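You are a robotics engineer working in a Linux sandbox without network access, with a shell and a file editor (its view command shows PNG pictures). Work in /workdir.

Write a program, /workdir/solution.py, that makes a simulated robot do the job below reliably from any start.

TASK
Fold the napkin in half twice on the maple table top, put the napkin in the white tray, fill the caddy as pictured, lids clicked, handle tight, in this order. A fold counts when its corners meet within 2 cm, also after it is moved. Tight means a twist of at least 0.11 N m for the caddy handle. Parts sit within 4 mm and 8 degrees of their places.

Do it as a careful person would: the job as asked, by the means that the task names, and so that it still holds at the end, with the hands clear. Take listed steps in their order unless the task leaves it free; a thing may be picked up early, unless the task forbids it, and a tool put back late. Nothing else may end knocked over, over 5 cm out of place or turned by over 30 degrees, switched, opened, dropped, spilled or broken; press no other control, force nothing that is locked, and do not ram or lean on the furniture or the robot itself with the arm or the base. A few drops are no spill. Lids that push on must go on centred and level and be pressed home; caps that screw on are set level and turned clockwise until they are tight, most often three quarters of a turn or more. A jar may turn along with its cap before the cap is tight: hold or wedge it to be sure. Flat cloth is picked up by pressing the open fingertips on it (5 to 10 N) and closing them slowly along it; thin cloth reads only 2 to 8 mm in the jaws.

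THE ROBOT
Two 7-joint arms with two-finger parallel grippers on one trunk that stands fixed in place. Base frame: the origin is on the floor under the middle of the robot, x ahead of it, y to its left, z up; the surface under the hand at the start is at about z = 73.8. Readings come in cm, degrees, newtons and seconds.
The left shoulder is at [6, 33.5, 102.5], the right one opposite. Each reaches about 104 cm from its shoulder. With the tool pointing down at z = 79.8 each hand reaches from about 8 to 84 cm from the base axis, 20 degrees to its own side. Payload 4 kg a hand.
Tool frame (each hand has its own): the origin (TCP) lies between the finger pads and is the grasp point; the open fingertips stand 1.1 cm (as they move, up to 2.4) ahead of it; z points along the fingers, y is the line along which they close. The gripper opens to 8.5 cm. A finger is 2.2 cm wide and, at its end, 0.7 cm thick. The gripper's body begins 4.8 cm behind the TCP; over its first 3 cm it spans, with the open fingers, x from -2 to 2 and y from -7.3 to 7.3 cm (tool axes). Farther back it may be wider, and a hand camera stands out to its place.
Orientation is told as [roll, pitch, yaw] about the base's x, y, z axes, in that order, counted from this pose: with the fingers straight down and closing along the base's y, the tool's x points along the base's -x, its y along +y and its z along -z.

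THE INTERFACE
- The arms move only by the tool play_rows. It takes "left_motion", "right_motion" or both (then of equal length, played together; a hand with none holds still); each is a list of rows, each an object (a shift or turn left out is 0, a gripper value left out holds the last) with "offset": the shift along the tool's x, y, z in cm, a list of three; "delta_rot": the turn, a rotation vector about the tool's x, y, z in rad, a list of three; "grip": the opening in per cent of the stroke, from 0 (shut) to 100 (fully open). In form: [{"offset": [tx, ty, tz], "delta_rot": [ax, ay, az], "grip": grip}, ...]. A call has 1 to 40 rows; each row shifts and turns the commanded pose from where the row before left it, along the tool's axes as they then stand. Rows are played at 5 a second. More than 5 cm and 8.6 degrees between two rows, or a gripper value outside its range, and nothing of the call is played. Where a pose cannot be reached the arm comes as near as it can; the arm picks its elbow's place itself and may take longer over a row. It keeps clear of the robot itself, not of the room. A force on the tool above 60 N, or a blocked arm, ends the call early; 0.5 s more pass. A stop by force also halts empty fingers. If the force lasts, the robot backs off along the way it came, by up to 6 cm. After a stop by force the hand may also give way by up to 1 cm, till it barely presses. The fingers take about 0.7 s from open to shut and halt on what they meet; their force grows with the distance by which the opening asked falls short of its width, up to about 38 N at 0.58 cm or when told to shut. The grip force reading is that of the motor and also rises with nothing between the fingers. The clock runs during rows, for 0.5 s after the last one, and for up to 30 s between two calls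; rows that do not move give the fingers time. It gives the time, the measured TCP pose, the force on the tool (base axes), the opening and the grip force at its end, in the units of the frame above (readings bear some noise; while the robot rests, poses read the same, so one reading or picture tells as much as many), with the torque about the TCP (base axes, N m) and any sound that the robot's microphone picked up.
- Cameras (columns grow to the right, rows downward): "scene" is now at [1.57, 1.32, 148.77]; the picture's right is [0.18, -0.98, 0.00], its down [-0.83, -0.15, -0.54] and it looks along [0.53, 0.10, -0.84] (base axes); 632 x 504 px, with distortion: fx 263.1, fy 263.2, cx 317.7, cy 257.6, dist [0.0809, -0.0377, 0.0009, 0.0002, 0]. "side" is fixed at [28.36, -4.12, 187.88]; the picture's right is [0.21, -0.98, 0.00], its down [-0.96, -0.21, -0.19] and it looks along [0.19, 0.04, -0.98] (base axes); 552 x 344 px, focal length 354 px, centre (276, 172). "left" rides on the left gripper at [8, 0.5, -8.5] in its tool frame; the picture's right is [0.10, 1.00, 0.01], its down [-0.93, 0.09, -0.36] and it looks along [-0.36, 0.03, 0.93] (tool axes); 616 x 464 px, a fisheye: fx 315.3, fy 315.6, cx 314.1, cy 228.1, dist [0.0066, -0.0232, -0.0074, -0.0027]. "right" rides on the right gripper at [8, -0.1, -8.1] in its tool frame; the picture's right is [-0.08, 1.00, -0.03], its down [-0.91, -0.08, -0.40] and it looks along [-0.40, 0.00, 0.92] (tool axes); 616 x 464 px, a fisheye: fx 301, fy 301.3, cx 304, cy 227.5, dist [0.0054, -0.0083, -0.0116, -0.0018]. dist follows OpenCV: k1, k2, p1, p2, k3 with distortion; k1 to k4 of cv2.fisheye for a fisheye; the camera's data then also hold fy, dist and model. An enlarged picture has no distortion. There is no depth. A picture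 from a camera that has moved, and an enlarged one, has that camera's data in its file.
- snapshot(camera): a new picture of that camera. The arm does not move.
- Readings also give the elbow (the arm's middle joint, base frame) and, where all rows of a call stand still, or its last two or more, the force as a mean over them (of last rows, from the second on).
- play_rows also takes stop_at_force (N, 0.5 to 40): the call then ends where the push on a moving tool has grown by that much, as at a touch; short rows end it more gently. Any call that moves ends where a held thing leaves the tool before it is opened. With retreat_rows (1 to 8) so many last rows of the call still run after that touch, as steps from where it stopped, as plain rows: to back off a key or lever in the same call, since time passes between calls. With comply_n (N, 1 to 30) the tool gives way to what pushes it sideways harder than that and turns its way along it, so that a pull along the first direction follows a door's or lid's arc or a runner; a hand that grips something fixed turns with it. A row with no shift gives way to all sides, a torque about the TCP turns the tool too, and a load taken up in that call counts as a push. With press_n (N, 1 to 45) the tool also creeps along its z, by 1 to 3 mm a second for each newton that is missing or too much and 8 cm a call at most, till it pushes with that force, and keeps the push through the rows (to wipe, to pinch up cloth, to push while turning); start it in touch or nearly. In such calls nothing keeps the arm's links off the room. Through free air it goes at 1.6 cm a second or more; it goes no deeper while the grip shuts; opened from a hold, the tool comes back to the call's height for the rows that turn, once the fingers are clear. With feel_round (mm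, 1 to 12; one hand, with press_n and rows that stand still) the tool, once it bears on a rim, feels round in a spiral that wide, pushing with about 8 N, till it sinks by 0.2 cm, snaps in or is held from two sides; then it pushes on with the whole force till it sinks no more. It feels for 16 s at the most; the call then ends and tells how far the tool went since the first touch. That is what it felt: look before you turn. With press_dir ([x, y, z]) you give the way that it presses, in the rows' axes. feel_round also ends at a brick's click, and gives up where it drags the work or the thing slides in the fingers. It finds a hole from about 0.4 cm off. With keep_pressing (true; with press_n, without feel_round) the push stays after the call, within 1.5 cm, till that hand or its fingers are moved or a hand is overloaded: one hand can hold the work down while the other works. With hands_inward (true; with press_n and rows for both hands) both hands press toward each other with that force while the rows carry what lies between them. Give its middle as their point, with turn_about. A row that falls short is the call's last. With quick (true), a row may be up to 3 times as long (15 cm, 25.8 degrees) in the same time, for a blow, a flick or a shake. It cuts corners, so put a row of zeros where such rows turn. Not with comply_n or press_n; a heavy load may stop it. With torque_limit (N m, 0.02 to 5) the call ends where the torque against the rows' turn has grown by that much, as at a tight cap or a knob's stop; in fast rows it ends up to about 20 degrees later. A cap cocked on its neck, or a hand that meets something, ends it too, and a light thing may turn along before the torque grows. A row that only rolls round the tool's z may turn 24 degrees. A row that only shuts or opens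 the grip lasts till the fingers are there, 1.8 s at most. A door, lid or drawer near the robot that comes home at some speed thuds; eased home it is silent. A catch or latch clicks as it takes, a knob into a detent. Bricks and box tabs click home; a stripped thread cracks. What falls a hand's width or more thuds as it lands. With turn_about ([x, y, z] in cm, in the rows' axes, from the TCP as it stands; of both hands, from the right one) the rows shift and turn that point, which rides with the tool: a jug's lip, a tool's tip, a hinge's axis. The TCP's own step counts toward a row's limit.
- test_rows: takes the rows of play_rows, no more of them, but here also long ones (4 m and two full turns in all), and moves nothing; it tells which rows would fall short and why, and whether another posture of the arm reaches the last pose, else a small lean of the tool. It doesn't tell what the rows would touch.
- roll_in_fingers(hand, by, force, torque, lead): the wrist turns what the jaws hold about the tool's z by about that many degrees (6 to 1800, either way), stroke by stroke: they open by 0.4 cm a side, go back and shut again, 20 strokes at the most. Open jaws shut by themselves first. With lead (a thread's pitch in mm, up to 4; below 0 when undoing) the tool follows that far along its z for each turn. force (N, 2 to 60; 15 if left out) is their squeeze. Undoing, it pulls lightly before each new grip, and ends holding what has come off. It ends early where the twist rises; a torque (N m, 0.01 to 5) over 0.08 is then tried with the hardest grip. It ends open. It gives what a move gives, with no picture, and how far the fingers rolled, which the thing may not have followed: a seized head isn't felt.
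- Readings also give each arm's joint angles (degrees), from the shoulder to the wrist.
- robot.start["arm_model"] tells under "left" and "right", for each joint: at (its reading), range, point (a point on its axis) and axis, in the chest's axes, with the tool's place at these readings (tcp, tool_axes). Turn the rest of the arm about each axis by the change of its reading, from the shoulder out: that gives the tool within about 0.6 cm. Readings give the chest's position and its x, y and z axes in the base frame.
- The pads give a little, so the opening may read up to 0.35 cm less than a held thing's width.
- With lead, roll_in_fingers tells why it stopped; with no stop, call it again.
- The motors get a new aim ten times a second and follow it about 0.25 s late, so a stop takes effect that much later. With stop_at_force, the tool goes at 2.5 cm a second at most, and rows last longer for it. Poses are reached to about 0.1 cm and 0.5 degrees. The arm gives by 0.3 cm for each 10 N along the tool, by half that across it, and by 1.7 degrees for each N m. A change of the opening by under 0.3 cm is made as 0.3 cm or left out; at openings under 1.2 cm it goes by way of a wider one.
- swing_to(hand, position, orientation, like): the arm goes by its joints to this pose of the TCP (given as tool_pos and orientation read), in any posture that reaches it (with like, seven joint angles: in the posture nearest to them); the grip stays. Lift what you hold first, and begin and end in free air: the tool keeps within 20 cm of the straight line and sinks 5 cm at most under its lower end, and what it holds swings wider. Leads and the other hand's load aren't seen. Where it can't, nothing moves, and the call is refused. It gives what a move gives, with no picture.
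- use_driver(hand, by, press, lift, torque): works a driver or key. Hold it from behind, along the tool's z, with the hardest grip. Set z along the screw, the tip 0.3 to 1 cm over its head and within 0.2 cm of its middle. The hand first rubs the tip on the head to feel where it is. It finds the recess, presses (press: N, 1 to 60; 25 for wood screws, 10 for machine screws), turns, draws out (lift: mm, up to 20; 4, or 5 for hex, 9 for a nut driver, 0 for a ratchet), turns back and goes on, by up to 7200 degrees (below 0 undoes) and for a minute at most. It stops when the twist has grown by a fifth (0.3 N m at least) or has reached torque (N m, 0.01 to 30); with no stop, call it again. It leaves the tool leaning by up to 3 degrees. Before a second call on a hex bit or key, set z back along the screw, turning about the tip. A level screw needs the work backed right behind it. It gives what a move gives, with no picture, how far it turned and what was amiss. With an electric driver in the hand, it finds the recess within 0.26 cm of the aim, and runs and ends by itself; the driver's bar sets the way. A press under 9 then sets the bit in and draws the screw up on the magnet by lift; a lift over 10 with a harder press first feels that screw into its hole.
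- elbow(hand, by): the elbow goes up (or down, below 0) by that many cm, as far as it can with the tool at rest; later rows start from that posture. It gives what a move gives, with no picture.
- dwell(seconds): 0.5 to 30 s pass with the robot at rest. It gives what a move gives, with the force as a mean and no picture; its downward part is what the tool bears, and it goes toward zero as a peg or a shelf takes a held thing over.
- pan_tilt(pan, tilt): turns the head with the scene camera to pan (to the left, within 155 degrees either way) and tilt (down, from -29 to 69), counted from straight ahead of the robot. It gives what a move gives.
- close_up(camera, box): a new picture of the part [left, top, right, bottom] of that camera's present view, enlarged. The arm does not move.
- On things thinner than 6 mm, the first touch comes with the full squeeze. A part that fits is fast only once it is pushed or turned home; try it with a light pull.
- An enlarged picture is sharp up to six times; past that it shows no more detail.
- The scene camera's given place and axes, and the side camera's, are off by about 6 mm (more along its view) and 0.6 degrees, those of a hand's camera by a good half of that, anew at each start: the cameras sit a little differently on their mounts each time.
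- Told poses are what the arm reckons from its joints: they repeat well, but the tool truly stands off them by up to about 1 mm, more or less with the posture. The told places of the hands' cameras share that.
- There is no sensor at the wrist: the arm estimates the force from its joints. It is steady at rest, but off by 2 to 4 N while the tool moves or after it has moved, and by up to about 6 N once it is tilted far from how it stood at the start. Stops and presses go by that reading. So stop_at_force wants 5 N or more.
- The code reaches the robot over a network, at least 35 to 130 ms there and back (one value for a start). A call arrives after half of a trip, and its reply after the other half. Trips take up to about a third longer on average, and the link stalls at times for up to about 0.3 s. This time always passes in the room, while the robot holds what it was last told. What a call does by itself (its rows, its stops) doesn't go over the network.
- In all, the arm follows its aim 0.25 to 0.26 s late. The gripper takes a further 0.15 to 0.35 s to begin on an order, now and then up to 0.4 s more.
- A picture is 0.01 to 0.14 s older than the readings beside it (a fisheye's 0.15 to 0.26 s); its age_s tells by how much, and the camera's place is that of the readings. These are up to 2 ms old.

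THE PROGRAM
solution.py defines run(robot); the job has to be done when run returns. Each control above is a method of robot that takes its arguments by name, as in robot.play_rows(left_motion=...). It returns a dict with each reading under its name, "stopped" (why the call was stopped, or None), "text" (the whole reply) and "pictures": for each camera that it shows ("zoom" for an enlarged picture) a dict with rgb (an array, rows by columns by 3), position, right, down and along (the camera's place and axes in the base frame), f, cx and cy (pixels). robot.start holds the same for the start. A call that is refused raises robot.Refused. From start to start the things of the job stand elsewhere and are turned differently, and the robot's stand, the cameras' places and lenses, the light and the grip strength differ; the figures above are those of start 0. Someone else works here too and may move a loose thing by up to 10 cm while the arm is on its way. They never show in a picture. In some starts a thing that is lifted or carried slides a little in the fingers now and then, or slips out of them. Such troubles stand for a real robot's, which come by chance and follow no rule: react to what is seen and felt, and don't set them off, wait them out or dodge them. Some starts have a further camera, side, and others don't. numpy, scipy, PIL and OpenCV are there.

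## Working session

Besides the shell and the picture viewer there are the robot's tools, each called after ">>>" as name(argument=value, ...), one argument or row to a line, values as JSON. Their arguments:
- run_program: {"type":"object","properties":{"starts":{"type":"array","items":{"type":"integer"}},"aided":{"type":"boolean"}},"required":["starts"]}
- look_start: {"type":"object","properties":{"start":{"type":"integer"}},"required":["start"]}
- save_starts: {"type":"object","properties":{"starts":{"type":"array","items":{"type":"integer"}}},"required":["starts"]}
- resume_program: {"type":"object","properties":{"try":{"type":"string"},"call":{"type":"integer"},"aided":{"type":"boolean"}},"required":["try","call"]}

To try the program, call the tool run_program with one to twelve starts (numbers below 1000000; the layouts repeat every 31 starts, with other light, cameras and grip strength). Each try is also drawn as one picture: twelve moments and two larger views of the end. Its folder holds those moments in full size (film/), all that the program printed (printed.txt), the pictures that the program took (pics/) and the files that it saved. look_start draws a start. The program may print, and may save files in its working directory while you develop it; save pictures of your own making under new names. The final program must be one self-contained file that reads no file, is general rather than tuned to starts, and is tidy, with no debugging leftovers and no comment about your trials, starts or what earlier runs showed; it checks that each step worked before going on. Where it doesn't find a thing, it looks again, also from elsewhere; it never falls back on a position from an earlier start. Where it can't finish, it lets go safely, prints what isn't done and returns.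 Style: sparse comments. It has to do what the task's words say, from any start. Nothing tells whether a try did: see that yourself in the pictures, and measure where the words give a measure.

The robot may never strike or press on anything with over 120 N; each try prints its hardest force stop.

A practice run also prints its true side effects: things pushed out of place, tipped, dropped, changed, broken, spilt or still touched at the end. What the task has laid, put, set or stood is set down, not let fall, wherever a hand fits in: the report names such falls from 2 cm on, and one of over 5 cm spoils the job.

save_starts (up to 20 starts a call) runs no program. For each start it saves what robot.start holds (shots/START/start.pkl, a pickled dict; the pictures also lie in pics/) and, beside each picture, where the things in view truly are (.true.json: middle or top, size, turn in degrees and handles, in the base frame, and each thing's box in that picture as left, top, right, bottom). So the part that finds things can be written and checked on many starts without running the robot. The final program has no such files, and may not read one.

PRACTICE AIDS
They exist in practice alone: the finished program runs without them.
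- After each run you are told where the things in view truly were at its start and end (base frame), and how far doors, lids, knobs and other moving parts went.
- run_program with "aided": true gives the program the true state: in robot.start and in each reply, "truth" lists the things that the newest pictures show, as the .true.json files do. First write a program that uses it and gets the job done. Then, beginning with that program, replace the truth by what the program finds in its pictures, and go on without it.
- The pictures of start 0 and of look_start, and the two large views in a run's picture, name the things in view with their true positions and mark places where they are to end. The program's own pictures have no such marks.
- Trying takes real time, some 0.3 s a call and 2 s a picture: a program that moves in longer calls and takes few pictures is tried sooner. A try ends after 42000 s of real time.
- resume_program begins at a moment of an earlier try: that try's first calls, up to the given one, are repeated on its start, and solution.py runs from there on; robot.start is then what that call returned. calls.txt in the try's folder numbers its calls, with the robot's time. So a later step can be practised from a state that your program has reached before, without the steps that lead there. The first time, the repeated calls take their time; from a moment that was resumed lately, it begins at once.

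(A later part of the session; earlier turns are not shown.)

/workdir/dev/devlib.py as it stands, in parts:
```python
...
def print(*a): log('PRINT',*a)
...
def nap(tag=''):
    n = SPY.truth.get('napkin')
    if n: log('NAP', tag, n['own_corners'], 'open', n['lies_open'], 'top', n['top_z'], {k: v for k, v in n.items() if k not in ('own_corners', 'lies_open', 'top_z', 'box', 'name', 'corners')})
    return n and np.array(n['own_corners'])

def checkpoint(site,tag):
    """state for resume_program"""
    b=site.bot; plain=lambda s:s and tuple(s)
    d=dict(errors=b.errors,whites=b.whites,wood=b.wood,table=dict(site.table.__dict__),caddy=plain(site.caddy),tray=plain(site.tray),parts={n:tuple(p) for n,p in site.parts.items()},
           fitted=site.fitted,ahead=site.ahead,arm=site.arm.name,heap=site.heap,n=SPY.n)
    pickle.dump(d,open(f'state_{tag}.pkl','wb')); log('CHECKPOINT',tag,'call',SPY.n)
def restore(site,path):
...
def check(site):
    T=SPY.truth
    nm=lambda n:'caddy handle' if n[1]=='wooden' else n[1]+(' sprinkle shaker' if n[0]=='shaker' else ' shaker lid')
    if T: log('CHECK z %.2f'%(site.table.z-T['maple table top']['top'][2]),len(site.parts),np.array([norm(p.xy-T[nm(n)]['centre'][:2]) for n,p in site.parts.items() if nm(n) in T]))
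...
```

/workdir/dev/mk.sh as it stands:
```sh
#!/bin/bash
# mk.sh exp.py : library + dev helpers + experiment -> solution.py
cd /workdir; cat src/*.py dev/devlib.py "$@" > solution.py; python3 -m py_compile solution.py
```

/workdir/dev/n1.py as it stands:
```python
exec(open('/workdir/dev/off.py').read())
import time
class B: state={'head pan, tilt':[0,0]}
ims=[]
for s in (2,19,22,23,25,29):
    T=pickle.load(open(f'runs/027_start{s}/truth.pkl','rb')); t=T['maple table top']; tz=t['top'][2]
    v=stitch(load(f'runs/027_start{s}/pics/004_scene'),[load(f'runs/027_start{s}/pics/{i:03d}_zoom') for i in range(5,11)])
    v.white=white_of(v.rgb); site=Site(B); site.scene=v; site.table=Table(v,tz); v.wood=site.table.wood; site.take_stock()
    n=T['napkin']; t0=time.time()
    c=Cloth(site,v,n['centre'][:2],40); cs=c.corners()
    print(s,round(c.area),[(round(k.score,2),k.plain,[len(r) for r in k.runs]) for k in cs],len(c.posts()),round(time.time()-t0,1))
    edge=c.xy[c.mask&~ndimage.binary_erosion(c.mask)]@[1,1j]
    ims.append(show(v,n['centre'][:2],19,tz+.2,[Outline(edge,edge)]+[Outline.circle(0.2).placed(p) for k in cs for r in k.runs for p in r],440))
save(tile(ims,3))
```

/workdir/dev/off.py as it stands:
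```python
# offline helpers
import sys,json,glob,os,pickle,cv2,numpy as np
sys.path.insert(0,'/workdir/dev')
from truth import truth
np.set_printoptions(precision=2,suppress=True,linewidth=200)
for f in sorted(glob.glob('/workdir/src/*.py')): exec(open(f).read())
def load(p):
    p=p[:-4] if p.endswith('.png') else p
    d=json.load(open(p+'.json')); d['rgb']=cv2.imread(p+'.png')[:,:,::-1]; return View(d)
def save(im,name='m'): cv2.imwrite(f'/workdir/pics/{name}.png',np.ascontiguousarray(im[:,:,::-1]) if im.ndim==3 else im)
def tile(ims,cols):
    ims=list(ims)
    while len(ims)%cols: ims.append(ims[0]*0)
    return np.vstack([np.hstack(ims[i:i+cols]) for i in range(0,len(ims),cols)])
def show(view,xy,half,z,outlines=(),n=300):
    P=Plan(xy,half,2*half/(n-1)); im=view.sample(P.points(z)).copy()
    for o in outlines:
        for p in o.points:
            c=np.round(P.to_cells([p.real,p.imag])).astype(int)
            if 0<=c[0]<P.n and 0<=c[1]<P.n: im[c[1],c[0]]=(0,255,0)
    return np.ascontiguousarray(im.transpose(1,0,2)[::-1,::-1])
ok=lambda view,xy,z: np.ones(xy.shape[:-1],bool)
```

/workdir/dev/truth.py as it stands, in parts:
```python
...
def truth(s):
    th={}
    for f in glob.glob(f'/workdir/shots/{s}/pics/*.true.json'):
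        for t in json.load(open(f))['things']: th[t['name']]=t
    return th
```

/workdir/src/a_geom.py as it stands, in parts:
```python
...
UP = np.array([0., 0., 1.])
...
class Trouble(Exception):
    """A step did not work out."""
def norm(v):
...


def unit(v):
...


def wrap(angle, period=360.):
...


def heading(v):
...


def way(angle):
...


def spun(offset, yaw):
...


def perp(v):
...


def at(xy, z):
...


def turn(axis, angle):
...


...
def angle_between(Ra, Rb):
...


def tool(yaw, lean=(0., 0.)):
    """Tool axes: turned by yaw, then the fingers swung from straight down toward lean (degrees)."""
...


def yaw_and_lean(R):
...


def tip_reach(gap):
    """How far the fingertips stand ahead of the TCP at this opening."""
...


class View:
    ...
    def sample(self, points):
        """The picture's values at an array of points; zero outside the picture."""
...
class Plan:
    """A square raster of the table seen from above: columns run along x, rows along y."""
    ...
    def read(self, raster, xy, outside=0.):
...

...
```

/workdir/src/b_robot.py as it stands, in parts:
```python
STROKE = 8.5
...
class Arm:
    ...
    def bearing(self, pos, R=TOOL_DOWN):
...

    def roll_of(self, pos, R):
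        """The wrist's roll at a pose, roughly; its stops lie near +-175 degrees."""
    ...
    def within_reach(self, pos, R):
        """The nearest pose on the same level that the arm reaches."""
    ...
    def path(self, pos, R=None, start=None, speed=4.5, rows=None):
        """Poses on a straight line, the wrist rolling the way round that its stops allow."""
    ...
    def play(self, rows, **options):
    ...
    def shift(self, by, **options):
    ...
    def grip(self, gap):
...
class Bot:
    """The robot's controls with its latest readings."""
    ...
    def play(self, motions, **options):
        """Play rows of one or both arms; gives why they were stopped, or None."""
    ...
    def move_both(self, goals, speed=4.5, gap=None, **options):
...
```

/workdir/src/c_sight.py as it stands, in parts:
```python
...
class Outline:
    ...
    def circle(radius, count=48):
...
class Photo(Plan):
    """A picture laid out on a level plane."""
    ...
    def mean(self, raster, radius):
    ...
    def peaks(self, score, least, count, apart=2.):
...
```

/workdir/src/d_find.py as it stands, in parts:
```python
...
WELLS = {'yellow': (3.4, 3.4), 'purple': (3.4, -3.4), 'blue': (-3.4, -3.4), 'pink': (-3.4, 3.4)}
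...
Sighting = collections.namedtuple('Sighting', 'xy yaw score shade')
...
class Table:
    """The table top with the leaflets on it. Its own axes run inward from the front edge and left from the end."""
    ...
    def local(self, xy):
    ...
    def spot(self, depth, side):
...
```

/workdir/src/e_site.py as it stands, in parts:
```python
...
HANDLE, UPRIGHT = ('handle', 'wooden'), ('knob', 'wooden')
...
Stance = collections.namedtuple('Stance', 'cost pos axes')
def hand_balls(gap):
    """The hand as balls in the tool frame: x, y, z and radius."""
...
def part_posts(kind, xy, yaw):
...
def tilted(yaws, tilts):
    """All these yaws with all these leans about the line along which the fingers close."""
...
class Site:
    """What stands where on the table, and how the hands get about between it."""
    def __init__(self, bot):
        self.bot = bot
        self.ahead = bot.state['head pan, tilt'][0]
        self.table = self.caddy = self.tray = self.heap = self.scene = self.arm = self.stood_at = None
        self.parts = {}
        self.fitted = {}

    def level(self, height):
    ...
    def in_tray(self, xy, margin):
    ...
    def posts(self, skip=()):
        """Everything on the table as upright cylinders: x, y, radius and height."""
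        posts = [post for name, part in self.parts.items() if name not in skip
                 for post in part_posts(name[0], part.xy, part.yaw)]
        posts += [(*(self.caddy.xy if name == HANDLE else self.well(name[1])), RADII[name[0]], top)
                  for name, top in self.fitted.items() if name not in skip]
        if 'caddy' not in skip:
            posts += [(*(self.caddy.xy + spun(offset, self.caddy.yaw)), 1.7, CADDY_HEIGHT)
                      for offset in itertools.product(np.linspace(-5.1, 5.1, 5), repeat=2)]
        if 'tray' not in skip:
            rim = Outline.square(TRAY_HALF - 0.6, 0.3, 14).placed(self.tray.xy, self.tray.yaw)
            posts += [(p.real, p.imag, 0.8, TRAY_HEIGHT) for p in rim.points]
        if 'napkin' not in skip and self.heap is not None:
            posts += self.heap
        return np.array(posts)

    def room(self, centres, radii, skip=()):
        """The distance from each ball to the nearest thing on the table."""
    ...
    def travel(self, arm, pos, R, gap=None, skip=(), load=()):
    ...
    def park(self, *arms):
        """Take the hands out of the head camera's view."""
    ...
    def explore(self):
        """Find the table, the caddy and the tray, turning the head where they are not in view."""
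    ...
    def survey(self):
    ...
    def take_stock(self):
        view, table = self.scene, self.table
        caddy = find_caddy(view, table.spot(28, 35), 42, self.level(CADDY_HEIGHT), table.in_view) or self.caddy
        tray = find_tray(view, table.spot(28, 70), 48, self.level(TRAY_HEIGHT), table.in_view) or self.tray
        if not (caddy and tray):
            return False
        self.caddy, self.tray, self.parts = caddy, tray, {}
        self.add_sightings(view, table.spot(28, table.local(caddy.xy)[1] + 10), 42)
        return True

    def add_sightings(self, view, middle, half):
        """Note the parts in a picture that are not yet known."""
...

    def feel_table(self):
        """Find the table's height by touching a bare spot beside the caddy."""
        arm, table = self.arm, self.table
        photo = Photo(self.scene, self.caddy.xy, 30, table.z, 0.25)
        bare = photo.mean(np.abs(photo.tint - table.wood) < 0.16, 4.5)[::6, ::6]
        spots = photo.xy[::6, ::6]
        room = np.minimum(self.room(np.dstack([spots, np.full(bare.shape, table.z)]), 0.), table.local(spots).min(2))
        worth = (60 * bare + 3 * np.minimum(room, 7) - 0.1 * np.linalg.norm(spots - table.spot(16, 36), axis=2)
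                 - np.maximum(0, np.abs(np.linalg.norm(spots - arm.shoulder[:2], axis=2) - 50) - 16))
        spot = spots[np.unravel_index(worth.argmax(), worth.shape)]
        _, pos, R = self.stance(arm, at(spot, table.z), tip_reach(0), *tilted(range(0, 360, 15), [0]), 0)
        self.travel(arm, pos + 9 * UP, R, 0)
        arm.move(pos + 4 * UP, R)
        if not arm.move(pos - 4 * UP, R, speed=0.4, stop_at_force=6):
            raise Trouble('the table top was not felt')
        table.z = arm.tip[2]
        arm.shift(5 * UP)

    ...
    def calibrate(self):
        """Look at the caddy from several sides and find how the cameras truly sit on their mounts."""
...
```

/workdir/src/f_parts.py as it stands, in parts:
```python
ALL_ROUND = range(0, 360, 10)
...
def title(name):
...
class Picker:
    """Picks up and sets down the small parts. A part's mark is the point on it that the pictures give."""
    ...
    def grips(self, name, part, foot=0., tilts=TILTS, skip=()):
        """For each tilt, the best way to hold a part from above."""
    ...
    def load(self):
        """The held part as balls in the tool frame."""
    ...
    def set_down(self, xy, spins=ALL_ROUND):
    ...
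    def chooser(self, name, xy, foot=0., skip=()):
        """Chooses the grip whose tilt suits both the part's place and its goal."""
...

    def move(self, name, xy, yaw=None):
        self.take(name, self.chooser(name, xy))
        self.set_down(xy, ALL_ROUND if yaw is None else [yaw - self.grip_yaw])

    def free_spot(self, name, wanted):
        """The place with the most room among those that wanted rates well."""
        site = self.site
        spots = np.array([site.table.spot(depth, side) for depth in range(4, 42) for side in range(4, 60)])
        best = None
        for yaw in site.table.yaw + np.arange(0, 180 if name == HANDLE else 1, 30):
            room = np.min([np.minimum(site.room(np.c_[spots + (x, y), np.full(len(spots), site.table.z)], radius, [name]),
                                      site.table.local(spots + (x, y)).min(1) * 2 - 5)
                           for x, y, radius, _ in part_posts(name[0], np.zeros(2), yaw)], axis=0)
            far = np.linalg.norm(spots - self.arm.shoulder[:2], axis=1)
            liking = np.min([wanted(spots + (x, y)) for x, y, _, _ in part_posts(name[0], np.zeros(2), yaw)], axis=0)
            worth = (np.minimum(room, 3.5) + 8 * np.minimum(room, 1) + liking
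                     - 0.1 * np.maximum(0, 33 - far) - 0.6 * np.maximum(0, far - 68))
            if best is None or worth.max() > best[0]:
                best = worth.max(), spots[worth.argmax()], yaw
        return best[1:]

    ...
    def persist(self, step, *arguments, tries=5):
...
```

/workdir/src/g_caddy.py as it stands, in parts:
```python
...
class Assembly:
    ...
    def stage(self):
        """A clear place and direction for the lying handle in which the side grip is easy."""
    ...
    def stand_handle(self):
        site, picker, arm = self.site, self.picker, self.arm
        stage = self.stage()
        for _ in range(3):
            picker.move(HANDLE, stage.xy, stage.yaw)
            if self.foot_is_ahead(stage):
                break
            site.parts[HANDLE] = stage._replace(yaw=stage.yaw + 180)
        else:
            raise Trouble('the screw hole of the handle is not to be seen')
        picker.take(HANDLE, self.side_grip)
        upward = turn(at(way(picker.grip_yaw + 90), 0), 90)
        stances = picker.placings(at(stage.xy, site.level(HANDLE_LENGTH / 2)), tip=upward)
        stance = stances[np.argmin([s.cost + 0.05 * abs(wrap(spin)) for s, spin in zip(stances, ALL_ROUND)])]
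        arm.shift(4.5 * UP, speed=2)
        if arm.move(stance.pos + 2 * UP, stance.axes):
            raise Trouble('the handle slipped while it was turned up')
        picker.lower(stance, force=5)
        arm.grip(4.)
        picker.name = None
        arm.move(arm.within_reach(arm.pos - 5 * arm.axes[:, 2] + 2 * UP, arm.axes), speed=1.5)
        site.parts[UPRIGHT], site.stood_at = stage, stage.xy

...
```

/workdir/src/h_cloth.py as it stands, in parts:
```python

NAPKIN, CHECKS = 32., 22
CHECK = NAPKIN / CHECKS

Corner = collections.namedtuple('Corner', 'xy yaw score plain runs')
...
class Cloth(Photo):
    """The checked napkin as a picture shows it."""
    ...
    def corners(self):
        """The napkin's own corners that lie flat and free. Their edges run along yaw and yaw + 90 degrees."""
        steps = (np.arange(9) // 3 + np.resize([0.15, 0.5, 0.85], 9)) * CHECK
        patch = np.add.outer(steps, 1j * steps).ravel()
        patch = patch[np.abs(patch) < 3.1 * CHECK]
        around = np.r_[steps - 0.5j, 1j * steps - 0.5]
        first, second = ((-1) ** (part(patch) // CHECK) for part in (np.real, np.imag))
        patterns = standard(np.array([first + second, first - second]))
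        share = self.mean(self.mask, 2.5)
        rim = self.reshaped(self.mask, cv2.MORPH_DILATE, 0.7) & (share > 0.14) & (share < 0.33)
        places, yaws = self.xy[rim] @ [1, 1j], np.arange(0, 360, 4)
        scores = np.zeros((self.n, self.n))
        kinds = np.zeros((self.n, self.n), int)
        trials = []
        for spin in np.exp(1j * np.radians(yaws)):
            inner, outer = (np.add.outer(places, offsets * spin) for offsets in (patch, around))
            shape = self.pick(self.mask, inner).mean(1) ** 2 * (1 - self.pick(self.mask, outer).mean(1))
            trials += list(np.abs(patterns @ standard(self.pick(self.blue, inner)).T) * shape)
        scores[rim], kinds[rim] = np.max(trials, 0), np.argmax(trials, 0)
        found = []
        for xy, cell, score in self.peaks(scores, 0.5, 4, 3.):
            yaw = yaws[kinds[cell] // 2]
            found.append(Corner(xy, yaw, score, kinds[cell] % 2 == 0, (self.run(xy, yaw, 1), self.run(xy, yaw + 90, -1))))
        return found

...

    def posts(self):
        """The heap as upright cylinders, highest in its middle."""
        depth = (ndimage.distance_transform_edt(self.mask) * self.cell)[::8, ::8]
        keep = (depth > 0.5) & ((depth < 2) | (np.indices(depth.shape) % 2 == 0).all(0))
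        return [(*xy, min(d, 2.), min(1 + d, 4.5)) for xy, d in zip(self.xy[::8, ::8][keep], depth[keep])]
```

View /workdir/pics/m.png

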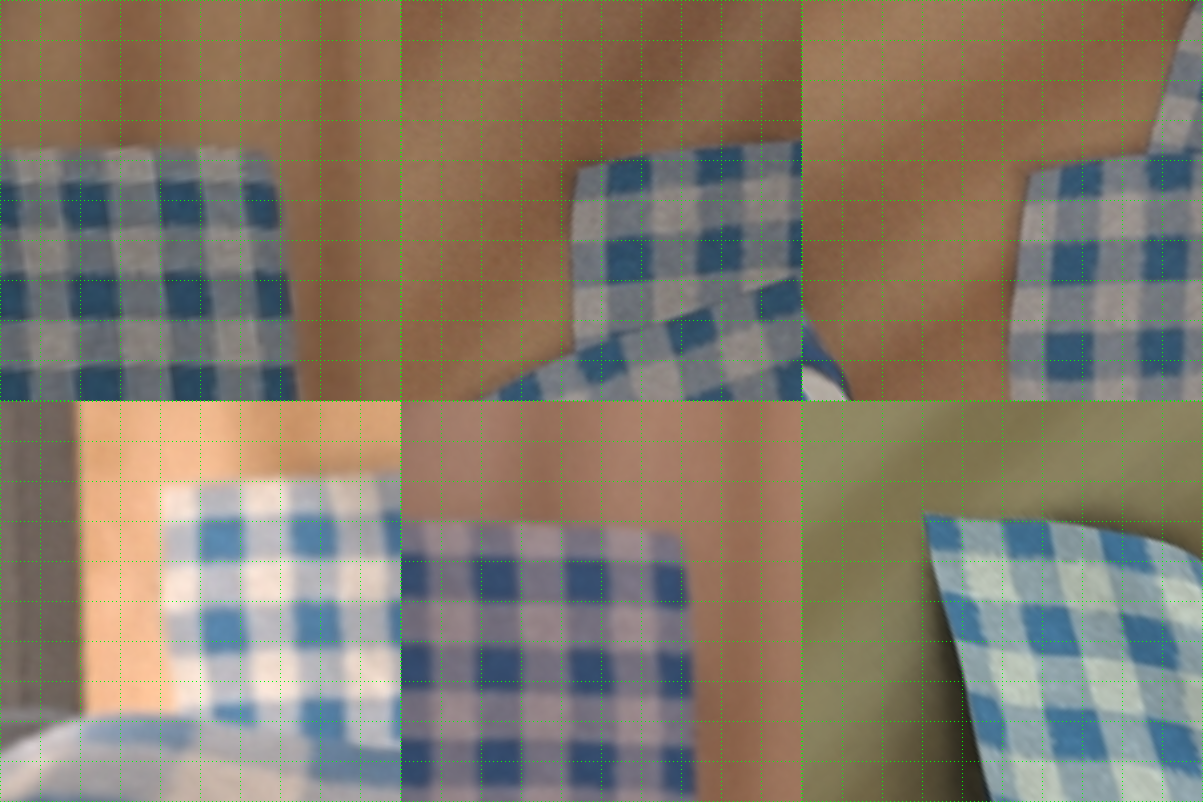

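```bash
cd /workdir && python3 - <<'E'
p='/workdir/src/h_cloth.py'; s=open(p).read()
s=s.replace('''NAPKIN, CHECKS = 32., 22
CHECK = NAPKIN / CHECKS
''','''NAPKIN, CHECK, HEM = 32., 1.165, 0.855
''')
s=s.replace('''        steps = (np.arange(9) // 3 + np.resize([0.15, 0.5, 0.85], 9)) * CHECK
        patch = np.add.outer(steps, 1j * steps).ravel()
        patch = patch[np.abs(patch) < 3.1 * CHECK]
''','''        steps = HEM + (np.arange(-2, 9) + 0.5) * CHECK / 3
        patch = np.add.outer(steps, 1j * steps).ravel()
        patch = patch[np.abs(patch) < 4.3]
''').replace("(part(patch) // CHECK)","((part(patch) - HEM) // CHECK)")
open(p,'w').write(s)
E
python3 dev/n1.py
```

```text
2 243 [(0.9, np.True_, [6, 9]), (0.65, np.True_, [12, 8])] 90 0.2
19 280 [] 101 0.2
22 221 [] 83 0.2
23 260 [(0.87, np.True_, [8, 9]), (0.52, np.True_, [3, 5])] 95 0.3
25 297 [(0.89, np.True_, [7, 10]), (0.57, np.True_, [3, 23])] 110 0.2
29 228 [(0.8, np.True_, [7, 16]), (0.65, np.True_, [7, 7])] 93 0.3
```

```bash
cd /workdir && python3 - <<'E'
p='/workdir/src/h_cloth.py'; s=open(p).read()
s=s.replace("self.peaks(scores, 0.5, 4, 3.)","self.peaks(scores, 0.7, 4, 3.)")
s=s.replace('''    def posts(self):
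''','''    def locate(self, corner, goal):
        """Count checks from a corner to a point of the cloth: its place, and how clear the checks were on the way."""
        axes = way(corner.yaw + np.array([0, 90])).T
        steps = np.linspace(-2, 2, 17) * CHECK
        window = np.stack(np.meshgrid(steps, steps), -1).reshape(-1, 2)
        weights = np.outer(np.hanning(17), np.hanning(17)).ravel() / 64
        place = corner.xy + goal @ axes
        for _ in range(4):
            spots = np.linspace(corner.xy + 2.5 * axes.sum(0), place, 40)[:, None] + window
            blue = self.read(self.blue, spots)
            blue -= (blue @ weights)[:, None]
            blue /= np.sqrt(blue ** 2 @ weights + 1e-6)[:, None]
            carrier = 1j * np.exp(-1j * np.pi * ((spots - corner.xy) @ axes.T - HEM) / CHECK)
            waves = np.einsum('nm,nmk->nk', blue * weights, carrier)
            slip = np.unwrap(np.angle(waves * np.sign(waves[0].real)), axis=0)[-1] * CHECK / np.pi
            place = corner.xy + (goal - slip) @ axes
        return place, np.abs(waves).min() / 0.45

    def box(self):
        """The smallest rectangle round the cloth: middle, the long side's yaw, length and width."""
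        middle, sides, yaw = cv2.minAreaRect(self.spots.astype(np.float32))
        return np.array(middle), yaw + 90 * (sides[1] > sides[0]), max(sides), min(sides)

    def posts(self):
''')
open(p,'w').write(s)
p='/workdir/src/e_site.py'; s=open(p).read()
s=s.replace('''        self.add_sightings(view, table.spot(28, table.local(caddy.xy)[1] + 10), 42)
''','''        self.add_sightings(view, table.spot(28, table.local(caddy.xy)[1] + 10), 42)
        self.cloth = Cloth(self, view, table.spot(24, table.local(tray.xy)[1] - 18), 44)
        self.heap = self.cloth.posts()
''')
s=s.replace("self.table = self.caddy = self.tray = self.heap = self.scene = self.arm = self.stood_at = None","self.table = self.caddy = self.tray = self.cloth = self.scene = self.arm = self.stood_at = None\n        self.heap = []")
s=s.replace("if 'napkin' not in skip and self.heap is not None:","if 'napkin' not in skip:")
open(p,'w').write(s)
E
cat > src/i_napkin.py <<'E'


Pinch = collections.namedtuple('Pinch', 'xy closing gap force anchored')
Takeup = collections.namedtuple('Takeup', 'cost pinches stances')
Station = collections.namedtuple('Station', 'xy height yaw span pitch')


def balls_at(stances, gap):
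    balls = hand_balls(gap)
    return np.array([s.pos + balls[:, :3] @ s.axes.T for s in stances]), balls[:, 3]


class Draper:
    """Pinches the cloth with one hand or both, carries it and lays it down.

    A station gives the point between the hands, the way they face, their distance and their forward lean.
    """

    def __init__(self, site):
        self.site, self.bot = site, site.bot
        self.held = {}
        self.station = None

    def pinch_stances(self, arm, pinch, spin, goal):
        site = self.site
        yaws, leans = tilted([pinch.closing + 90, pinch.closing - 90], range(-50, 51, 5))
        points = at(pinch.xy, site.table.z) + np.outer(1.1 * np.abs(tool(yaws, leans)[:, 2, 0]), UP)
        stances = []
        for cost, pos, R in site.stances(arm, points, tip_reach(pinch.gap), yaws, leans, pinch.gap, ['napkin']):
            roll = arm.roll_of(pos, R) + spin - wrap(arm.bearing(goal, turn(UP, spin) @ R) - arm.bearing(pos, R))
            stances.append(Stance(cost + 3 * max(0, abs(roll) - 135), pos, R))
        return stances

    def plan(self, pinches, goal, spin=0.):
        """The best way to make these pinches, for hands that are to end side by side at the goal."""
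        if len(pinches) == 1:
            return min((Takeup(stance.cost, {arm: pinches[0]}, {arm: stance}) for arm in self.bot.arms
                        for stance in self.pinch_stances(arm, pinches[0], spin, goal)), key=lambda plan: plan.cost)
        plans = []
        for pair in (pinches, pinches[::-1]):
            spin = wrap(self.site.table.yaw + 90 - heading(pair[0].xy - pair[1].xy))
            options = [self.pinch_stances(arm, pinch, spin, goal) for arm, pinch in zip(self.bot.arms, pair)]
            (left, radii), (right, _) = (balls_at(stances, pinch.gap) for stances, pinch in zip(options, pair))
            apart = np.linalg.norm(left[:, None, :, None] - right[None, :, None], axis=-1) - radii - radii[:, None]
            costs = np.add.outer(*([stance.cost for stance in stances] for stances in options))
            costs += 30 * np.maximum(0, 3 - apart.min((2, 3))) + 2 * max(0, abs(spin) - 80)
            best = np.unravel_index(costs.argmin(), costs.shape)
            plans.append(Takeup(costs.min(), dict(zip(self.bot.arms, pair)),
                                {arm: stances[i] for arm, stances, i in zip(self.bot.arms, options, best)}))
        return min(plans, key=lambda plan: plan.cost)

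    def take(self, plan):
        site, bot = self.site, self.bot
        for arm, (_, pos, R) in plan.stances.items():
            aside = 3 * arm.side * site.table.leftward * (len(plan.stances) - 1)
            site.travel(arm, arm.within_reach(pos + at(aside, 9), R), R, plan.pinches[arm].gap)
        for height in (6, 0.5):
            bot.move_both({arm: (pos + height * UP, R) for arm, (_, pos, R) in plan.stances.items()}, speed=2)
        force = max(pinch.force for pinch in plan.pinches.values())
        for _ in range(5):
            if not bot.play({arm: self.closing_rows(arm, pinch) for arm, pinch in plan.pinches.items()}, press_n=force):
                break
        tips = [arm.tip[:2] for arm in plan.stances]
        yaw = heading(tips[0] - tips[1]) - 90 if len(tips) == 2 else site.table.yaw
        self.station = Station(np.mean(tips, 0), 0., yaw, norm(tips[0] - tips[-1]), 0.)
        self.held = {arm: turn(UP, -yaw) @ arm.axes for arm in plan.stances}
        log('pinched', round(plan.cost), [(arm.name, arm.gap) for arm in self.held])  # DEV
        self.check_hold()

    @staticmethod
    def closing_rows(arm, pinch, count=9):
        """Rows that shut the fingers slowly; an anchored pinch leaves the finger on its closing side in place."""
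        step = arm.axes.T @ at(way(pinch.closing), 0) * pinch.anchored * arm.gap / 2 / count
        gaps = np.linspace(min(arm.gap, STROKE), 0, count + 1)[1:]
        rows = [{'grip': 100 * gap / STROKE, 'offset': (step * bool(i) + [0.01 * (-1) ** i, 0, 0]).tolist()}
                for i, gap in enumerate([*gaps, 0.])]
        return [{}, *rows, {'grip': 0}]

    def check_hold(self):
        if any(arm.gap < 0.04 for arm in self.held):
            raise Trouble('the fingers do not hold the napkin')

    def pose(self, arm, station):
        site = self.site
        xy = station.xy + arm.side * station.span / 2 * way(station.yaw + 90)
        posts = site.posts(['napkin'])
        below = posts[np.linalg.norm(posts[:, :2] - xy, axis=1) < posts[:, 2] + 1.8, 3]
        pitches = np.arange(-40, 62, 2)
        poses = [yaw_and_lean(turn(UP, station.yaw) @ turn([0, -1, 0], pitch) @ self.held[arm]) for pitch in pitches]
        stances = site.stances(arm, at(xy, site.level(max([station.height, *below + 1.2]))), tip_reach(0),
                               *map(np.array, zip(*poses)), 0, ['napkin'])
        return stances[np.argmin([s.cost for s in stances] + 1.5 * np.abs(pitches - station.pitch))][1:]

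    def carry(self, *changes, speed=2.5):
        """Pass through stations, each given by what differs from the one before."""
        poses = {arm: [(arm.pos, arm.axes)] for arm in self.held}
        for change in changes:
            start, end = self.station, self.station._replace(**change)
            end = end._replace(yaw=start.yaw + wrap(end.yaw - start.yaw))
            legs = int(abs(end.yaw - start.yaw) / 15) + 1
            for share in np.arange(1, legs + 1) / legs:
                self.station = Station(*(a + share * (b - a) for a, b in zip(start, end)))
                goals = {arm: (*self.pose(arm, self.station), poses[arm][-1]) for arm in self.held}
                count = max(len(arm.path(*goal, speed=speed)) for arm, goal in goals.items())
                for arm, goal in goals.items():
                    poses[arm] += arm.path(*goal, rows=count)
        for _ in range(4):
            if not self.bot.play({arm: arm.rows(track[1:] or track) for arm, track in poses.items()}):
                break
            self.check_hold()
            done = np.argmin(sum(np.array([norm(pos - arm.pos) for pos, _ in track]) for arm, track in poses.items()))
            poses = {arm: track[done:] for arm, track in poses.items()}
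        self.check_hold()
        log('carried', [(round(norm(arm.pos - t[-1][0]), 1), round(angle_between(arm.axes, t[-1][1]))) for arm, t in poses.items()]) if any(norm(arm.pos - t[-1][0]) > 0.7 for arm, t in poses.items()) else 0  # DEV

    def stretch(self, most):
        """Draw the left hand away until the cloth is taut."""
        left, right = self.bot.arms
        left.shift(at(self.site.table.leftward, 0) * max(0., most - self.station.span), speed=0.5, stop_at_force=5)
        span = norm(left.tip - right.tip)
        log('stretched', round(span, 1), left.force)  # DEV
        return span

    def hang(self, side, length):
        """Lift the cloth and let it hang down before the table's front edge."""
        table = self.site.table
        self.carry(dict(height=4), speed=1)
        self.carry(dict(height=length / 2), dict(height=length, yaw=table.yaw, xy=table.spot(12, side)),
                   dict(height=length + 1, xy=table.spot(-5, side)))

    def drag_in(self, side, goal, height):
        """Draw the hanging cloth over the table's edge, which keeps its end from folding under."""
        table = self.site.table
        self.carry(dict(xy=table.spot(-5, side), height=5))
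        self.carry(dict(xy=table.spot(0, side), height=4.5, pitch=-10), dict(xy=table.spot(6, side), height=min(height + 1, 4.5), pitch=-25),
                   dict(xy=goal, height=height, pitch=-30), speed=1.5)

    def release(self, ahead=2.5):
        held, self.held = list(self.held), {}
        self.bot.play({arm: [{'grip': 35}, {}] for arm in held})
        for step, speed in ((at(ahead * way(self.station.yaw), 2), 1), (8 * UP, 2.5)):
            self.bot.move_both({arm: (arm.within_reach(arm.pos + step, arm.axes), None) for arm in held}, speed=speed)


class Folder:
    """Spreads the napkin, folds it twice and lays it in the tray."""

    def __init__(self, picker):
        self.picker, self.site, self.draper = picker, picker.site, Draper(picker.site)
        self.hidden = self.site.cloth.spots[::40]

    def lane(self):
        """How far from the table's end the spread napkin best fits between the caddy and the tray."""
        site, table = self.site, self.site.table
        posts = site.posts(['napkin', *site.parts])
        depth, side = table.local(posts).T
        middles = np.arange(table.local(site.caddy.xy)[1], table.local(site.tray.xy)[1], 0.5)
        overlap = np.maximum(0, NAPKIN / 2 + 2.5 + posts[:, 2] - np.abs(side - middles[:, None]))
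        return middles[np.argmin((overlap * np.interp(depth, [18, 24, 34, 40], [2, 0.8, 0.6, 0])).max(1) - 0.001 * middles)]

    def strays(self):
        """The parts that lie in the napkin's way."""
        table, limit = self.site.table, self.lane() - NAPKIN / 2 - 4
        return [name for name, part in self.site.parts.items()
                if any(depth < 40 and side > limit for depth, side in table.local(part_posts(name[0], part.xy, part.yaw)))]

    def put_aside(self, name):
        table, limit = self.site.table, self.lane() - NAPKIN / 2 - (7 if name[0] == 'shaker' else 5)

        def wanted(spots):
            side = table.local(spots)[:, 1]
            return -20 * np.maximum(0, side - limit) - 0.15 * side

        xy, yaw = self.picker.free_spot(name, wanted)
        self.picker.move(name, xy, [yaw, yaw + 180] if name == HANDLE else None)

    def clear_lane(self):
        """Move the parts aside that can be gripped; true when none is left in the way or hidden."""
        site, picker = self.site, self.picker
        for _ in range(12):
            costs = {name: min(grip.cost for grip in picker.grips(name, site.parts[name])) for name in self.strays()}
            log('strays', {title(n): round(c) for n, c in costs.items()}) if costs else 0  # DEV
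            if not costs or min(costs.values()) > 70:
                break
            picker.persist(self.put_aside, min(costs, key=costs.get))
        return not self.strays() and len(site.parts) == 2 * len(WELLS) + 1

    def tips(self):
        """Pinches across the heap's outermost points, each with the cloth's area near that point."""
        site, cloth = self.site, self.site.cloth
        spots = cloth.spots[::5]
        free = spots[(site.room(np.c_[spots, np.full(len(spots), site.table.z)], 0., ['napkin']) > 0.5)
                     & ~site.in_tray(spots, 0.)]
        tips = []
        for index in set(np.argmax(free @ way(np.arange(0, 360, 15)), axis=0)):
            near = spots[np.linalg.norm(spots - free[index], axis=1) < 6]
            pinch = Pinch(near.mean(0), heading(free[index] - near.mean(0)) + 90, 6., 6, False)
            if all(norm(pinch.xy - other.xy) > 1 for other, _ in tips) and site.table.local(pinch.xy)[0] > 3:
                tips.append((pinch, 5 * len(near) * cloth.cell ** 2))
        return tips

    @staticmethod
    def edge_pinch(corner, edge):
        """A pinch along one of a corner's edges, far enough from the corner to leave that uncreased."""
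        line = corner.runs[edge]
        index = int(np.clip(len(line) - 4, 2, 4))
        along = unit(line[min(index + 2, len(line) - 1)] - line[0])
        return Pinch(line[index] + 0.3 * along + (0.6, -0.6)[edge] * perp(along), heading(along), 3.8, 7, True)

    def plan(self, *pinches):
        return self.draper.plan(pinches, self.site.table.spot(8, self.lane()))

    def hang_by_tip(self):
        """Hang the napkin from one tip and lay it out lengthwise, which frees the corner farthest from that tip."""
        site, table, draper, lane = self.site, self.site.table, self.draper, self.lane()
        plan, _ = min(((self.plan(pinch), area) for pinch, area in self.tips()), key=lambda pair: pair[0].cost + 4 * pair[1])
        avoid = np.vstack([self.hidden] + [site.parts[name].xy for name in self.strays()] * 100)

        def covers(sides):
            start, end = table.spot(4, lane + sides[0]), table.spot(33, lane + sides[1])
            return np.sum(np.abs((avoid - start) @ perp(unit(end - start))) < 8) * (not self.is_clear) - abs(np.diff(sides)[0])

        first, last = min(itertools.product((-9, 0, 9), (11, 0, -10)), key=covers)
        draper.take(plan)
        draper.hang(lane + first, 44)
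        draper.drag_in(lane + first, table.spot(31, lane + last), 17 - 0.35 * abs(last - first))
        draper.carry(dict(xy=table.spot(33, lane + last), height=2), speed=1.5)
        draper.release(1)

    def hang_by_two(self, plan, is_edge):
        """Hang the napkin taut between the hands and draw it flat onto the table."""
        table, draper, lane = self.site.table, self.draper, self.lane()
        draper.take(plan)
        right = lane - 11.5
        draper.hang(right + draper.station.span / 2, 34)
        span = draper.stretch(30 if is_edge else 42) - 1
        side = lane if is_edge else max(lane, right + span / 2)
        length = 31 if is_edge else np.interp(span, [0, 22, 32, 40], [43, 35, 28, 24])
        depth = min(length + 2, 32)
        draper.drag_in(side, table.spot(depth, side), max(4, (length - 28) / 0.7))
        draper.carry(dict(xy=table.spot(depth + 1.5, side), height=1.5), speed=1)
        draper.release(1)

    def open_up(self):
        """One move that brings the napkin nearer to lying flat."""
        corners = self.site.cloth.corners()
        log('corners', round(self.site.cloth.area), [(self.site.table.local(c.xy).round(1), round(c.score, 2), 'P' if c.plain else 'M', [len(r) for r in c.runs]) for c in corners])  # DEV
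        options = []
        for pair in itertools.combinations(corners, 2):
            if pair[0].plain != pair[1].plain:
                askew = [np.abs(wrap(heading(b.xy - a.xy) - a.yaw - np.array([0, 90]))) for a, b in (pair, pair[::-1])]
                plan = self.plan(*(self.edge_pinch(corner, angles.argmin()) for corner, angles in zip(pair, askew)))
                options.append((plan.cost + sum(map(min, askew)) - 100, plan, True))
        for corner in corners:
            ends = sorted((2 * area - 6 * norm(pinch.xy - corner.xy), i, pinch) for i, (pinch, area) in enumerate(self.tips()))
            for (rank, _, pinch), edge in itertools.product(ends[:2], (0, 1)):
                plan = self.plan(self.edge_pinch(corner, edge), pinch)
                options.append((plan.cost + rank + 140 - 8 * min(len(corner.runs[edge]), 8), plan, False))
        log('options', [(round(o[0]), round(o[1].cost), o[2]) for o in options])  # DEV
        cost, *best = min(options, key=lambda option: option[0], default=[np.inf])
        if cost < 150:
            self.hang_by_two(*best)
        else:
            self.hang_by_tip()

    def first_crease(self):
        """Where to take the napkin by a midline, if it lies flat."""
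        cloth, options = self.site.cloth, []
        for corner, order in itertools.product(cloth.corners() if cloth.area > 0.78 * NAPKIN ** 2 else [], (1, -1)):
            ends = [[(inset, *cloth.locate(corner, np.array([NAPKIN / 2, abs(edge - inset)])[::order]))
                     for inset in (4, 6)] for edge in (0, NAPKIN)]
            for (inset_a, a, clear_a), (inset_b, b, clear_b) in itertools.product(*ends):
                if min(clear_a, clear_b) > 0.35 and abs(norm(a - b) + inset_a + inset_b - NAPKIN) < 1.5:
                    plan = self.plan(*(Pinch(xy, heading(a - b) + 90, 4., 7, False) for xy in (a, b)))
                    options.append((plan.cost + 5 * (inset_a + inset_b) - 40 * (clear_a + clear_b), plan))
        log('creases', [round(o[0]) for o in options]) if options else 0  # DEV
        return min((option for option in options if option[0] < 150), key=lambda option: option[0], default=(0, None))[1]

    def second_crease(self):
        cloth = self.site.cloth
        middle, yaw, _, width = cloth.box()
        along, across = ((cloth.spots - middle) @ way(yaw + np.array([0, 90]))).T
        a, b = (middle + spun((along[np.abs(across - offset) < 2].mean(), offset), yaw) for offset in (-5, 5))
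        return self.plan(*(Pinch(xy, heading(a - b) + 90, 8., 10, False) for xy in (a, b)))

    def fold(self, plan):
        """Lift the cloth by its crease, so that the halves fall together, and draw it back onto the table."""
        draper, lane = self.draper, self.lane()
        draper.take(plan)
        draper.hang(lane, 16.5)
        draper.drag_in(lane, self.site.table.spot(18.5, lane), 1.5)
        draper.release()
        self.look()

    def look(self):
        self.site.survey()
        self.hidden = self.hidden[self.site.cloth.read(self.site.cloth.mask, self.hidden) > 0.5]
        snapshot(self.site)  # DEV

    def spread(self):
        for _ in range(6):
            self.is_clear = self.clear_lane()
            plan = self.first_crease()
            if plan:
                return plan
            try:
                self.open_up() if self.is_clear else self.hang_by_tip()
            except Trouble as trouble:
                print(trouble)
                self.put_back()
            self.look()
        raise Trouble('the napkin does not come to lie flat')

    def put_back(self):
        """After a mishap: lay down what is still held."""
        draper, table = self.draper, self.site.table
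        draper.held = {arm: axes for arm, axes in draper.held.items() if arm.gap >= 0.04}
        self.site.park(*(arm for arm in self.site.bot.arms if arm not in draper.held))
        if draper.held:
            if draper.station.height > 1:
                draper.carry(dict(height=25), dict(xy=table.spot(24, self.lane()), span=0), dict(xy=table.spot(32, self.lane()), height=3))
            draper.release(0)
E
python3 - <<'E'
p='/workdir/src/f_parts.py'; s=open(p).read()
s=s.replace('''    def move(self, name, xy, yaw=None):
        self.take(name, self.chooser(name, xy))
        self.set_down(xy, ALL_ROUND if yaw is None else [yaw - self.grip_yaw])
''','''    def move(self, name, xy, yaws=None):
        self.take(name, self.chooser(name, xy))
        self.set_down(xy, ALL_ROUND if yaws is None else np.subtract(yaws, self.grip_yaw))
''')
open(p,'w').write(s)
p='/workdir/src/g_caddy.py'; s=open(p).read()
s=s.replace("picker.move(HANDLE, stage.xy, stage.yaw)","picker.move(HANDLE, stage.xy, [stage.yaw])")
open(p,'w').write(s)
E
cat >> dev/devlib.py <<'E'
SHOTS=[0]
def snapshot(site):
    """table-aligned top view with mask outline and corners"""
    tb,c=site.table,site.cloth; k=0.14
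    S,Tt=np.meshgrid(np.arange(42,-4,-k),np.arange(82,14,-k),indexing='ij')
    xy=tb.corner+S[...,None]*tb.inward+Tt[...,None]*tb.leftward
    im=site.scene.sample(np.dstack([xy,np.full(S.shape,tb.z+.2)])).copy()
    m=c.read(c.mask,xy)>0.5; im[m&~ndimage.binary_erosion(m)]=(0,255,0)
    px=lambda p:tuple(int(v) for v in ((np.array([42,82])-tb.local(p))/k)[::-1])
    for q in c.corners(): cv2.circle(im,px(q.xy),7,(255,0,0),1)
    n=SPY.truth.get('napkin')
    if n:
        cs=np.array(n['own_corners'])
        for i,p in enumerate(cs): cv2.putText(im,str(i),px(p),0,0.45,(255,255,0),1)
        D=np.linalg.norm(cs[:,None]-cs,axis=2)
        log('NAP',SHOTS[0],'call',SPY.n,' '.join('%.1f,%.1f,%.1f'%(*tb.local(p),p[2]-tb.z) for p in cs),'open',n['lies_open'],'near',np.sort(D,1)[:,1].round(1),'spread %.1f'%D.max(),'box %.1f %.1f'%c.box()[2:])
    cv2.imwrite(f'pics/9{SHOTS[0]:02d}.png',im[:,:,::-1]); checkpoint(site,SHOTS[0]); SHOTS[0]+=1
E
sed -i "s/; log('CHECKPOINT',tag,'call',SPY.n)//" dev/devlib.py
cat > dev/t3.py <<'E'
@guarded
def run(bot):
    site=Site(bot)
    site.explore(); site.feel_table(); site.calibrate(); check(site); snapshot(site)
    F=Folder(Picker(site)); log('lane',F.lane())
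    F.fold(F.spread()); F.fold(F.second_crease())
E
dev/mk.sh dev/t3.py
cat > dev/n3.py <<'E'
# offline lane-clearing check with truth
exec(open('/workdir/dev/off.py').read())
log=lambda *a:None
class R: pass
def mksite(s):
    T=truth(s); t=T['maple table top']; R.start=pickle.load(open(f'shots/{s}/start.pkl','rb')); bot=Bot(R); site=Site(bot)
    tb=site.table=Table(bot.views['scene'],t['top'][2]); tb.yaw=a=wrap(t['yaw']+90,180); tb.inward,tb.leftward=way(a),way(a+90); tb.corner=np.array(t['top'][:2])-way(a)*33.75-way(a+90)*83.05
    S=lambda n:Sighting(np.array(T[n]['centre'][:2]),T[n]['yaw'],1,0)
    site.caddy,site.tray=S('sprinkle caddy'),S('white tray')
    names={HANDLE:'caddy handle',**{('shaker',c):c+' sprinkle shaker' for c in WELLS},**{('lid',c):c+' shaker lid' for c in WELLS}}
    site.parts={k:S(n) for k,n in names.items() if n in T}
    site.arm = min(bot.arms, key=lambda arm: norm(site.caddy.xy - arm.shoulder[:2]) + 8 * arm.side)
    site.cloth=R; R.spots=np.zeros((0,2)); return site
if __name__=='__main__':
  for s in range(31):
    try: site=mksite(s)
    except KeyError as e: print(s,'missing',e); continue
    P=Picker(site); F=Folder(P); moved=[]
    def mv(name,xy,yaws): site.parts[name]=Sighting(xy,yaws[0] if yaws else 0,1,0); moved.append(name)
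    P.move=mv; F.clear_lane()
    print(s,'lane',F.lane(),'tray',site.table.local(site.tray.xy).round(),len(site.parts),'moved',[n[0][0]+'%d,%d'%tuple(site.table.local(site.parts[n].xy).round()) for n in moved],'left',F.strays(),'worst',max(round(min(g.cost for g in P.grips(n,p))) for n,p in site.parts.items()))
E
python3 dev/n3.py
```

```text
0 lane 42.69196005224348 tray [23. 74.] 9 moved ['s19,5', 'l26,4'] left [] worst 9
1 lane 40.52521757365831 tray [15. 68.] 9 moved ['l5,5', 'l15,5', 'l20,8'] left [] worst 6
2 lane 45.18451481944526 tray [30. 74.] 9 moved ['l25,4'] left [] worst 47
3 lane 42.825091550728175 tray [18. 72.] 9 moved ['s5,12', 'l20,10'] left [] worst 5
4 lane 44.60254333556368 tray [15. 74.] 9 moved ['l6,4', 'h36,4'] left [] worst 18
5 lane 42.6470749033608 tray [22. 72.] 9 moved ['s16,5', 'l24,5', 'l4,9', 'l6,17'] left [] worst 4
6 lane 41.55 tray [26. 71.] 9 moved ['l20,5', 'l23,12', 'h35,8'] left [] worst 44
7 lane 44.04161339720686 tray [31. 74.] 9 moved ['l30,5', 'l14,10', 'l16,4'] left [] worst 7
8 lane 42.16363385809021 tray [16. 73.] 9 moved ['s24,5', 'l32,5'] left [] worst 5
9 lane 43.15616382372244 tray [23. 74.] 9 moved ['s16,5', 's31,5'] left [] worst 13
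10 lane 45.9339577954308 tray [12. 76.] 9 moved ['s9,10'] left [] worst 3
11 lane 42.90838972752131 tray [19. 72.] 9 moved ['l5,5', 's25,5', 'l12,8'] left [] worst 3
12 lane 41.099904906405044 tray [21. 69.] 9 moved ['s35,5', 'l21,4', 'l8,4'] left [] worst 5
13 missing 'white tray'
14 lane 41.837042528968155 tray [31. 68.] 9 moved ['s7,12', 'l11,19'] left [] worst 6
15 missing 'white tray'
16 lane 43.601585522239205 tray [25. 76.] 9 moved ['l17,4'] left [] worst 5
17 lane 42.25 tray [20. 70.] 9 moved ['s27,4', 's15,4'] left [] worst 2
18 lane 44.862693154482315 tray [29. 73.] 9 moved ['l13,5', 'l4,4'] left [] worst 11
19 lane 45.34669099366812 tray [19. 76.] 9 moved ['l4,4', 'h5,14'] left [] worst 9
20 lane 43.763507991973256 tray [16. 75.] 9 moved ['s11,5', 's29,5', 'l4,4', 'l17,7'] left [] worst 13
21 lane 45.261570810965786 tray [29. 73.] 9 moved ['l21,6', 'l7,4'] left [] worst 8
22 lane 43.919648877289006 tray [30. 75.] 9 moved ['l4,4', 'l16,9'] left [] worst 15
23 lane 44.80159285185556 tray [29. 73.] 9 moved ['l39,4', 's18,4', 's5,5'] left [] worst 7
24 lane 46.692795239096895 tray [23. 74.] 9 moved ['s9,5', 'l26,6', 'l15,10'] left [] worst 2
25 lane 45.55798433378314 tray [16. 74.] 9 moved ['l27,4', 's4,4', 'l23,10'] left [] worst 16
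26 lane 41.44242334570267 tray [17. 70.] 9 moved ['s6,9', 'l15,8', 's26,4'] left [] worst 11
27 lane 46.325427163611735 tray [18. 76.] 9 moved ['s11,4', 'l39,4'] left [] worst 6
28 missing 'white tray'
29 lane 42.78362037511455 tray [29. 75.] 9 moved ['s40,5', 'l25,5', 's16,9', 'l13,4'] left [] worst 44
30 lane 42.893582610065465 tray [27. 73.] 9 moved ['s14,7', 'l19,13', 's4,11', 'l21,6'] left [] worst 8
```

```bash
cd /workdir && python3 - <<'E'
p='/workdir/src/f_parts.py'; s=open(p).read()
s=s.replace("site.table.local(spots + (x, y)).min(1) * 2 - 5)","site.table.local(spots + (x, y)).min(1) - 3.5)")
s=s.replace('''        best = None
        for yaw in site.table.yaw''','''        best, bare = None, site.bareness(spots, 3.)
        for yaw in site.table.yaw''').replace("8 * np.minimum(room, 1) + liking\n","8 * np.minimum(room, 1) + liking + 3 * bare\n")
open(p,'w').write(s)
p='/workdir/src/e_site.py'; s=open(p).read()
s=s.replace('''        photo = Photo(self.scene, self.caddy.xy, 30, table.z, 0.25)
        bare = photo.mean(np.abs(photo.tint - table.wood) < 0.16, 4.5)[::6, ::6]
        spots = photo.xy[::6, ::6]
''','''        spots = Plan(self.caddy.xy, 30, 1.5).xy
        bare = self.bareness(spots, 4.5)
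''').replace('''    def feel_table(self):''','''    def bareness(self, spots, radius):
        """The share of bare wood round each spot."""
        photo = Photo(self.scene, self.caddy.xy, 45, self.table.z, 0.25)
        return photo.read(photo.mean(np.abs(photo.tint - self.table.wood) < 0.16, radius), spots)

    def feel_table(self):''')
open(p,'w').write(s)
p='/workdir/src/i_napkin.py'; s=open(p).read()
s=s.replace("- 0.15 * side","- 0.05 * side")
open(p,'w').write(s)
E
python3 dev/n3.py | cut -d' ' -f1,7- | awk '{printf "%s:%s ",$1,$NF}'; dev/mk.sh dev/t3.py
```

```text
Traceback (most recent call last):
  File "/workdir/dev/n3.py", line 20, in <module>
    P.move=mv; F.clear_lane()
               ~~~~~~~~~~~~^^
  File "<string>", line 185, in clear_lane
  File "<string>", line 198, in persist
  File "<string>", line 174, in put_aside
  File "<string>", line 157, in free_spot
  File "<string>", line 221, in bareness
  File "<string>", line 129, in __init__
AttributeError: 'NoneType' object has no attribute 'sample'
```

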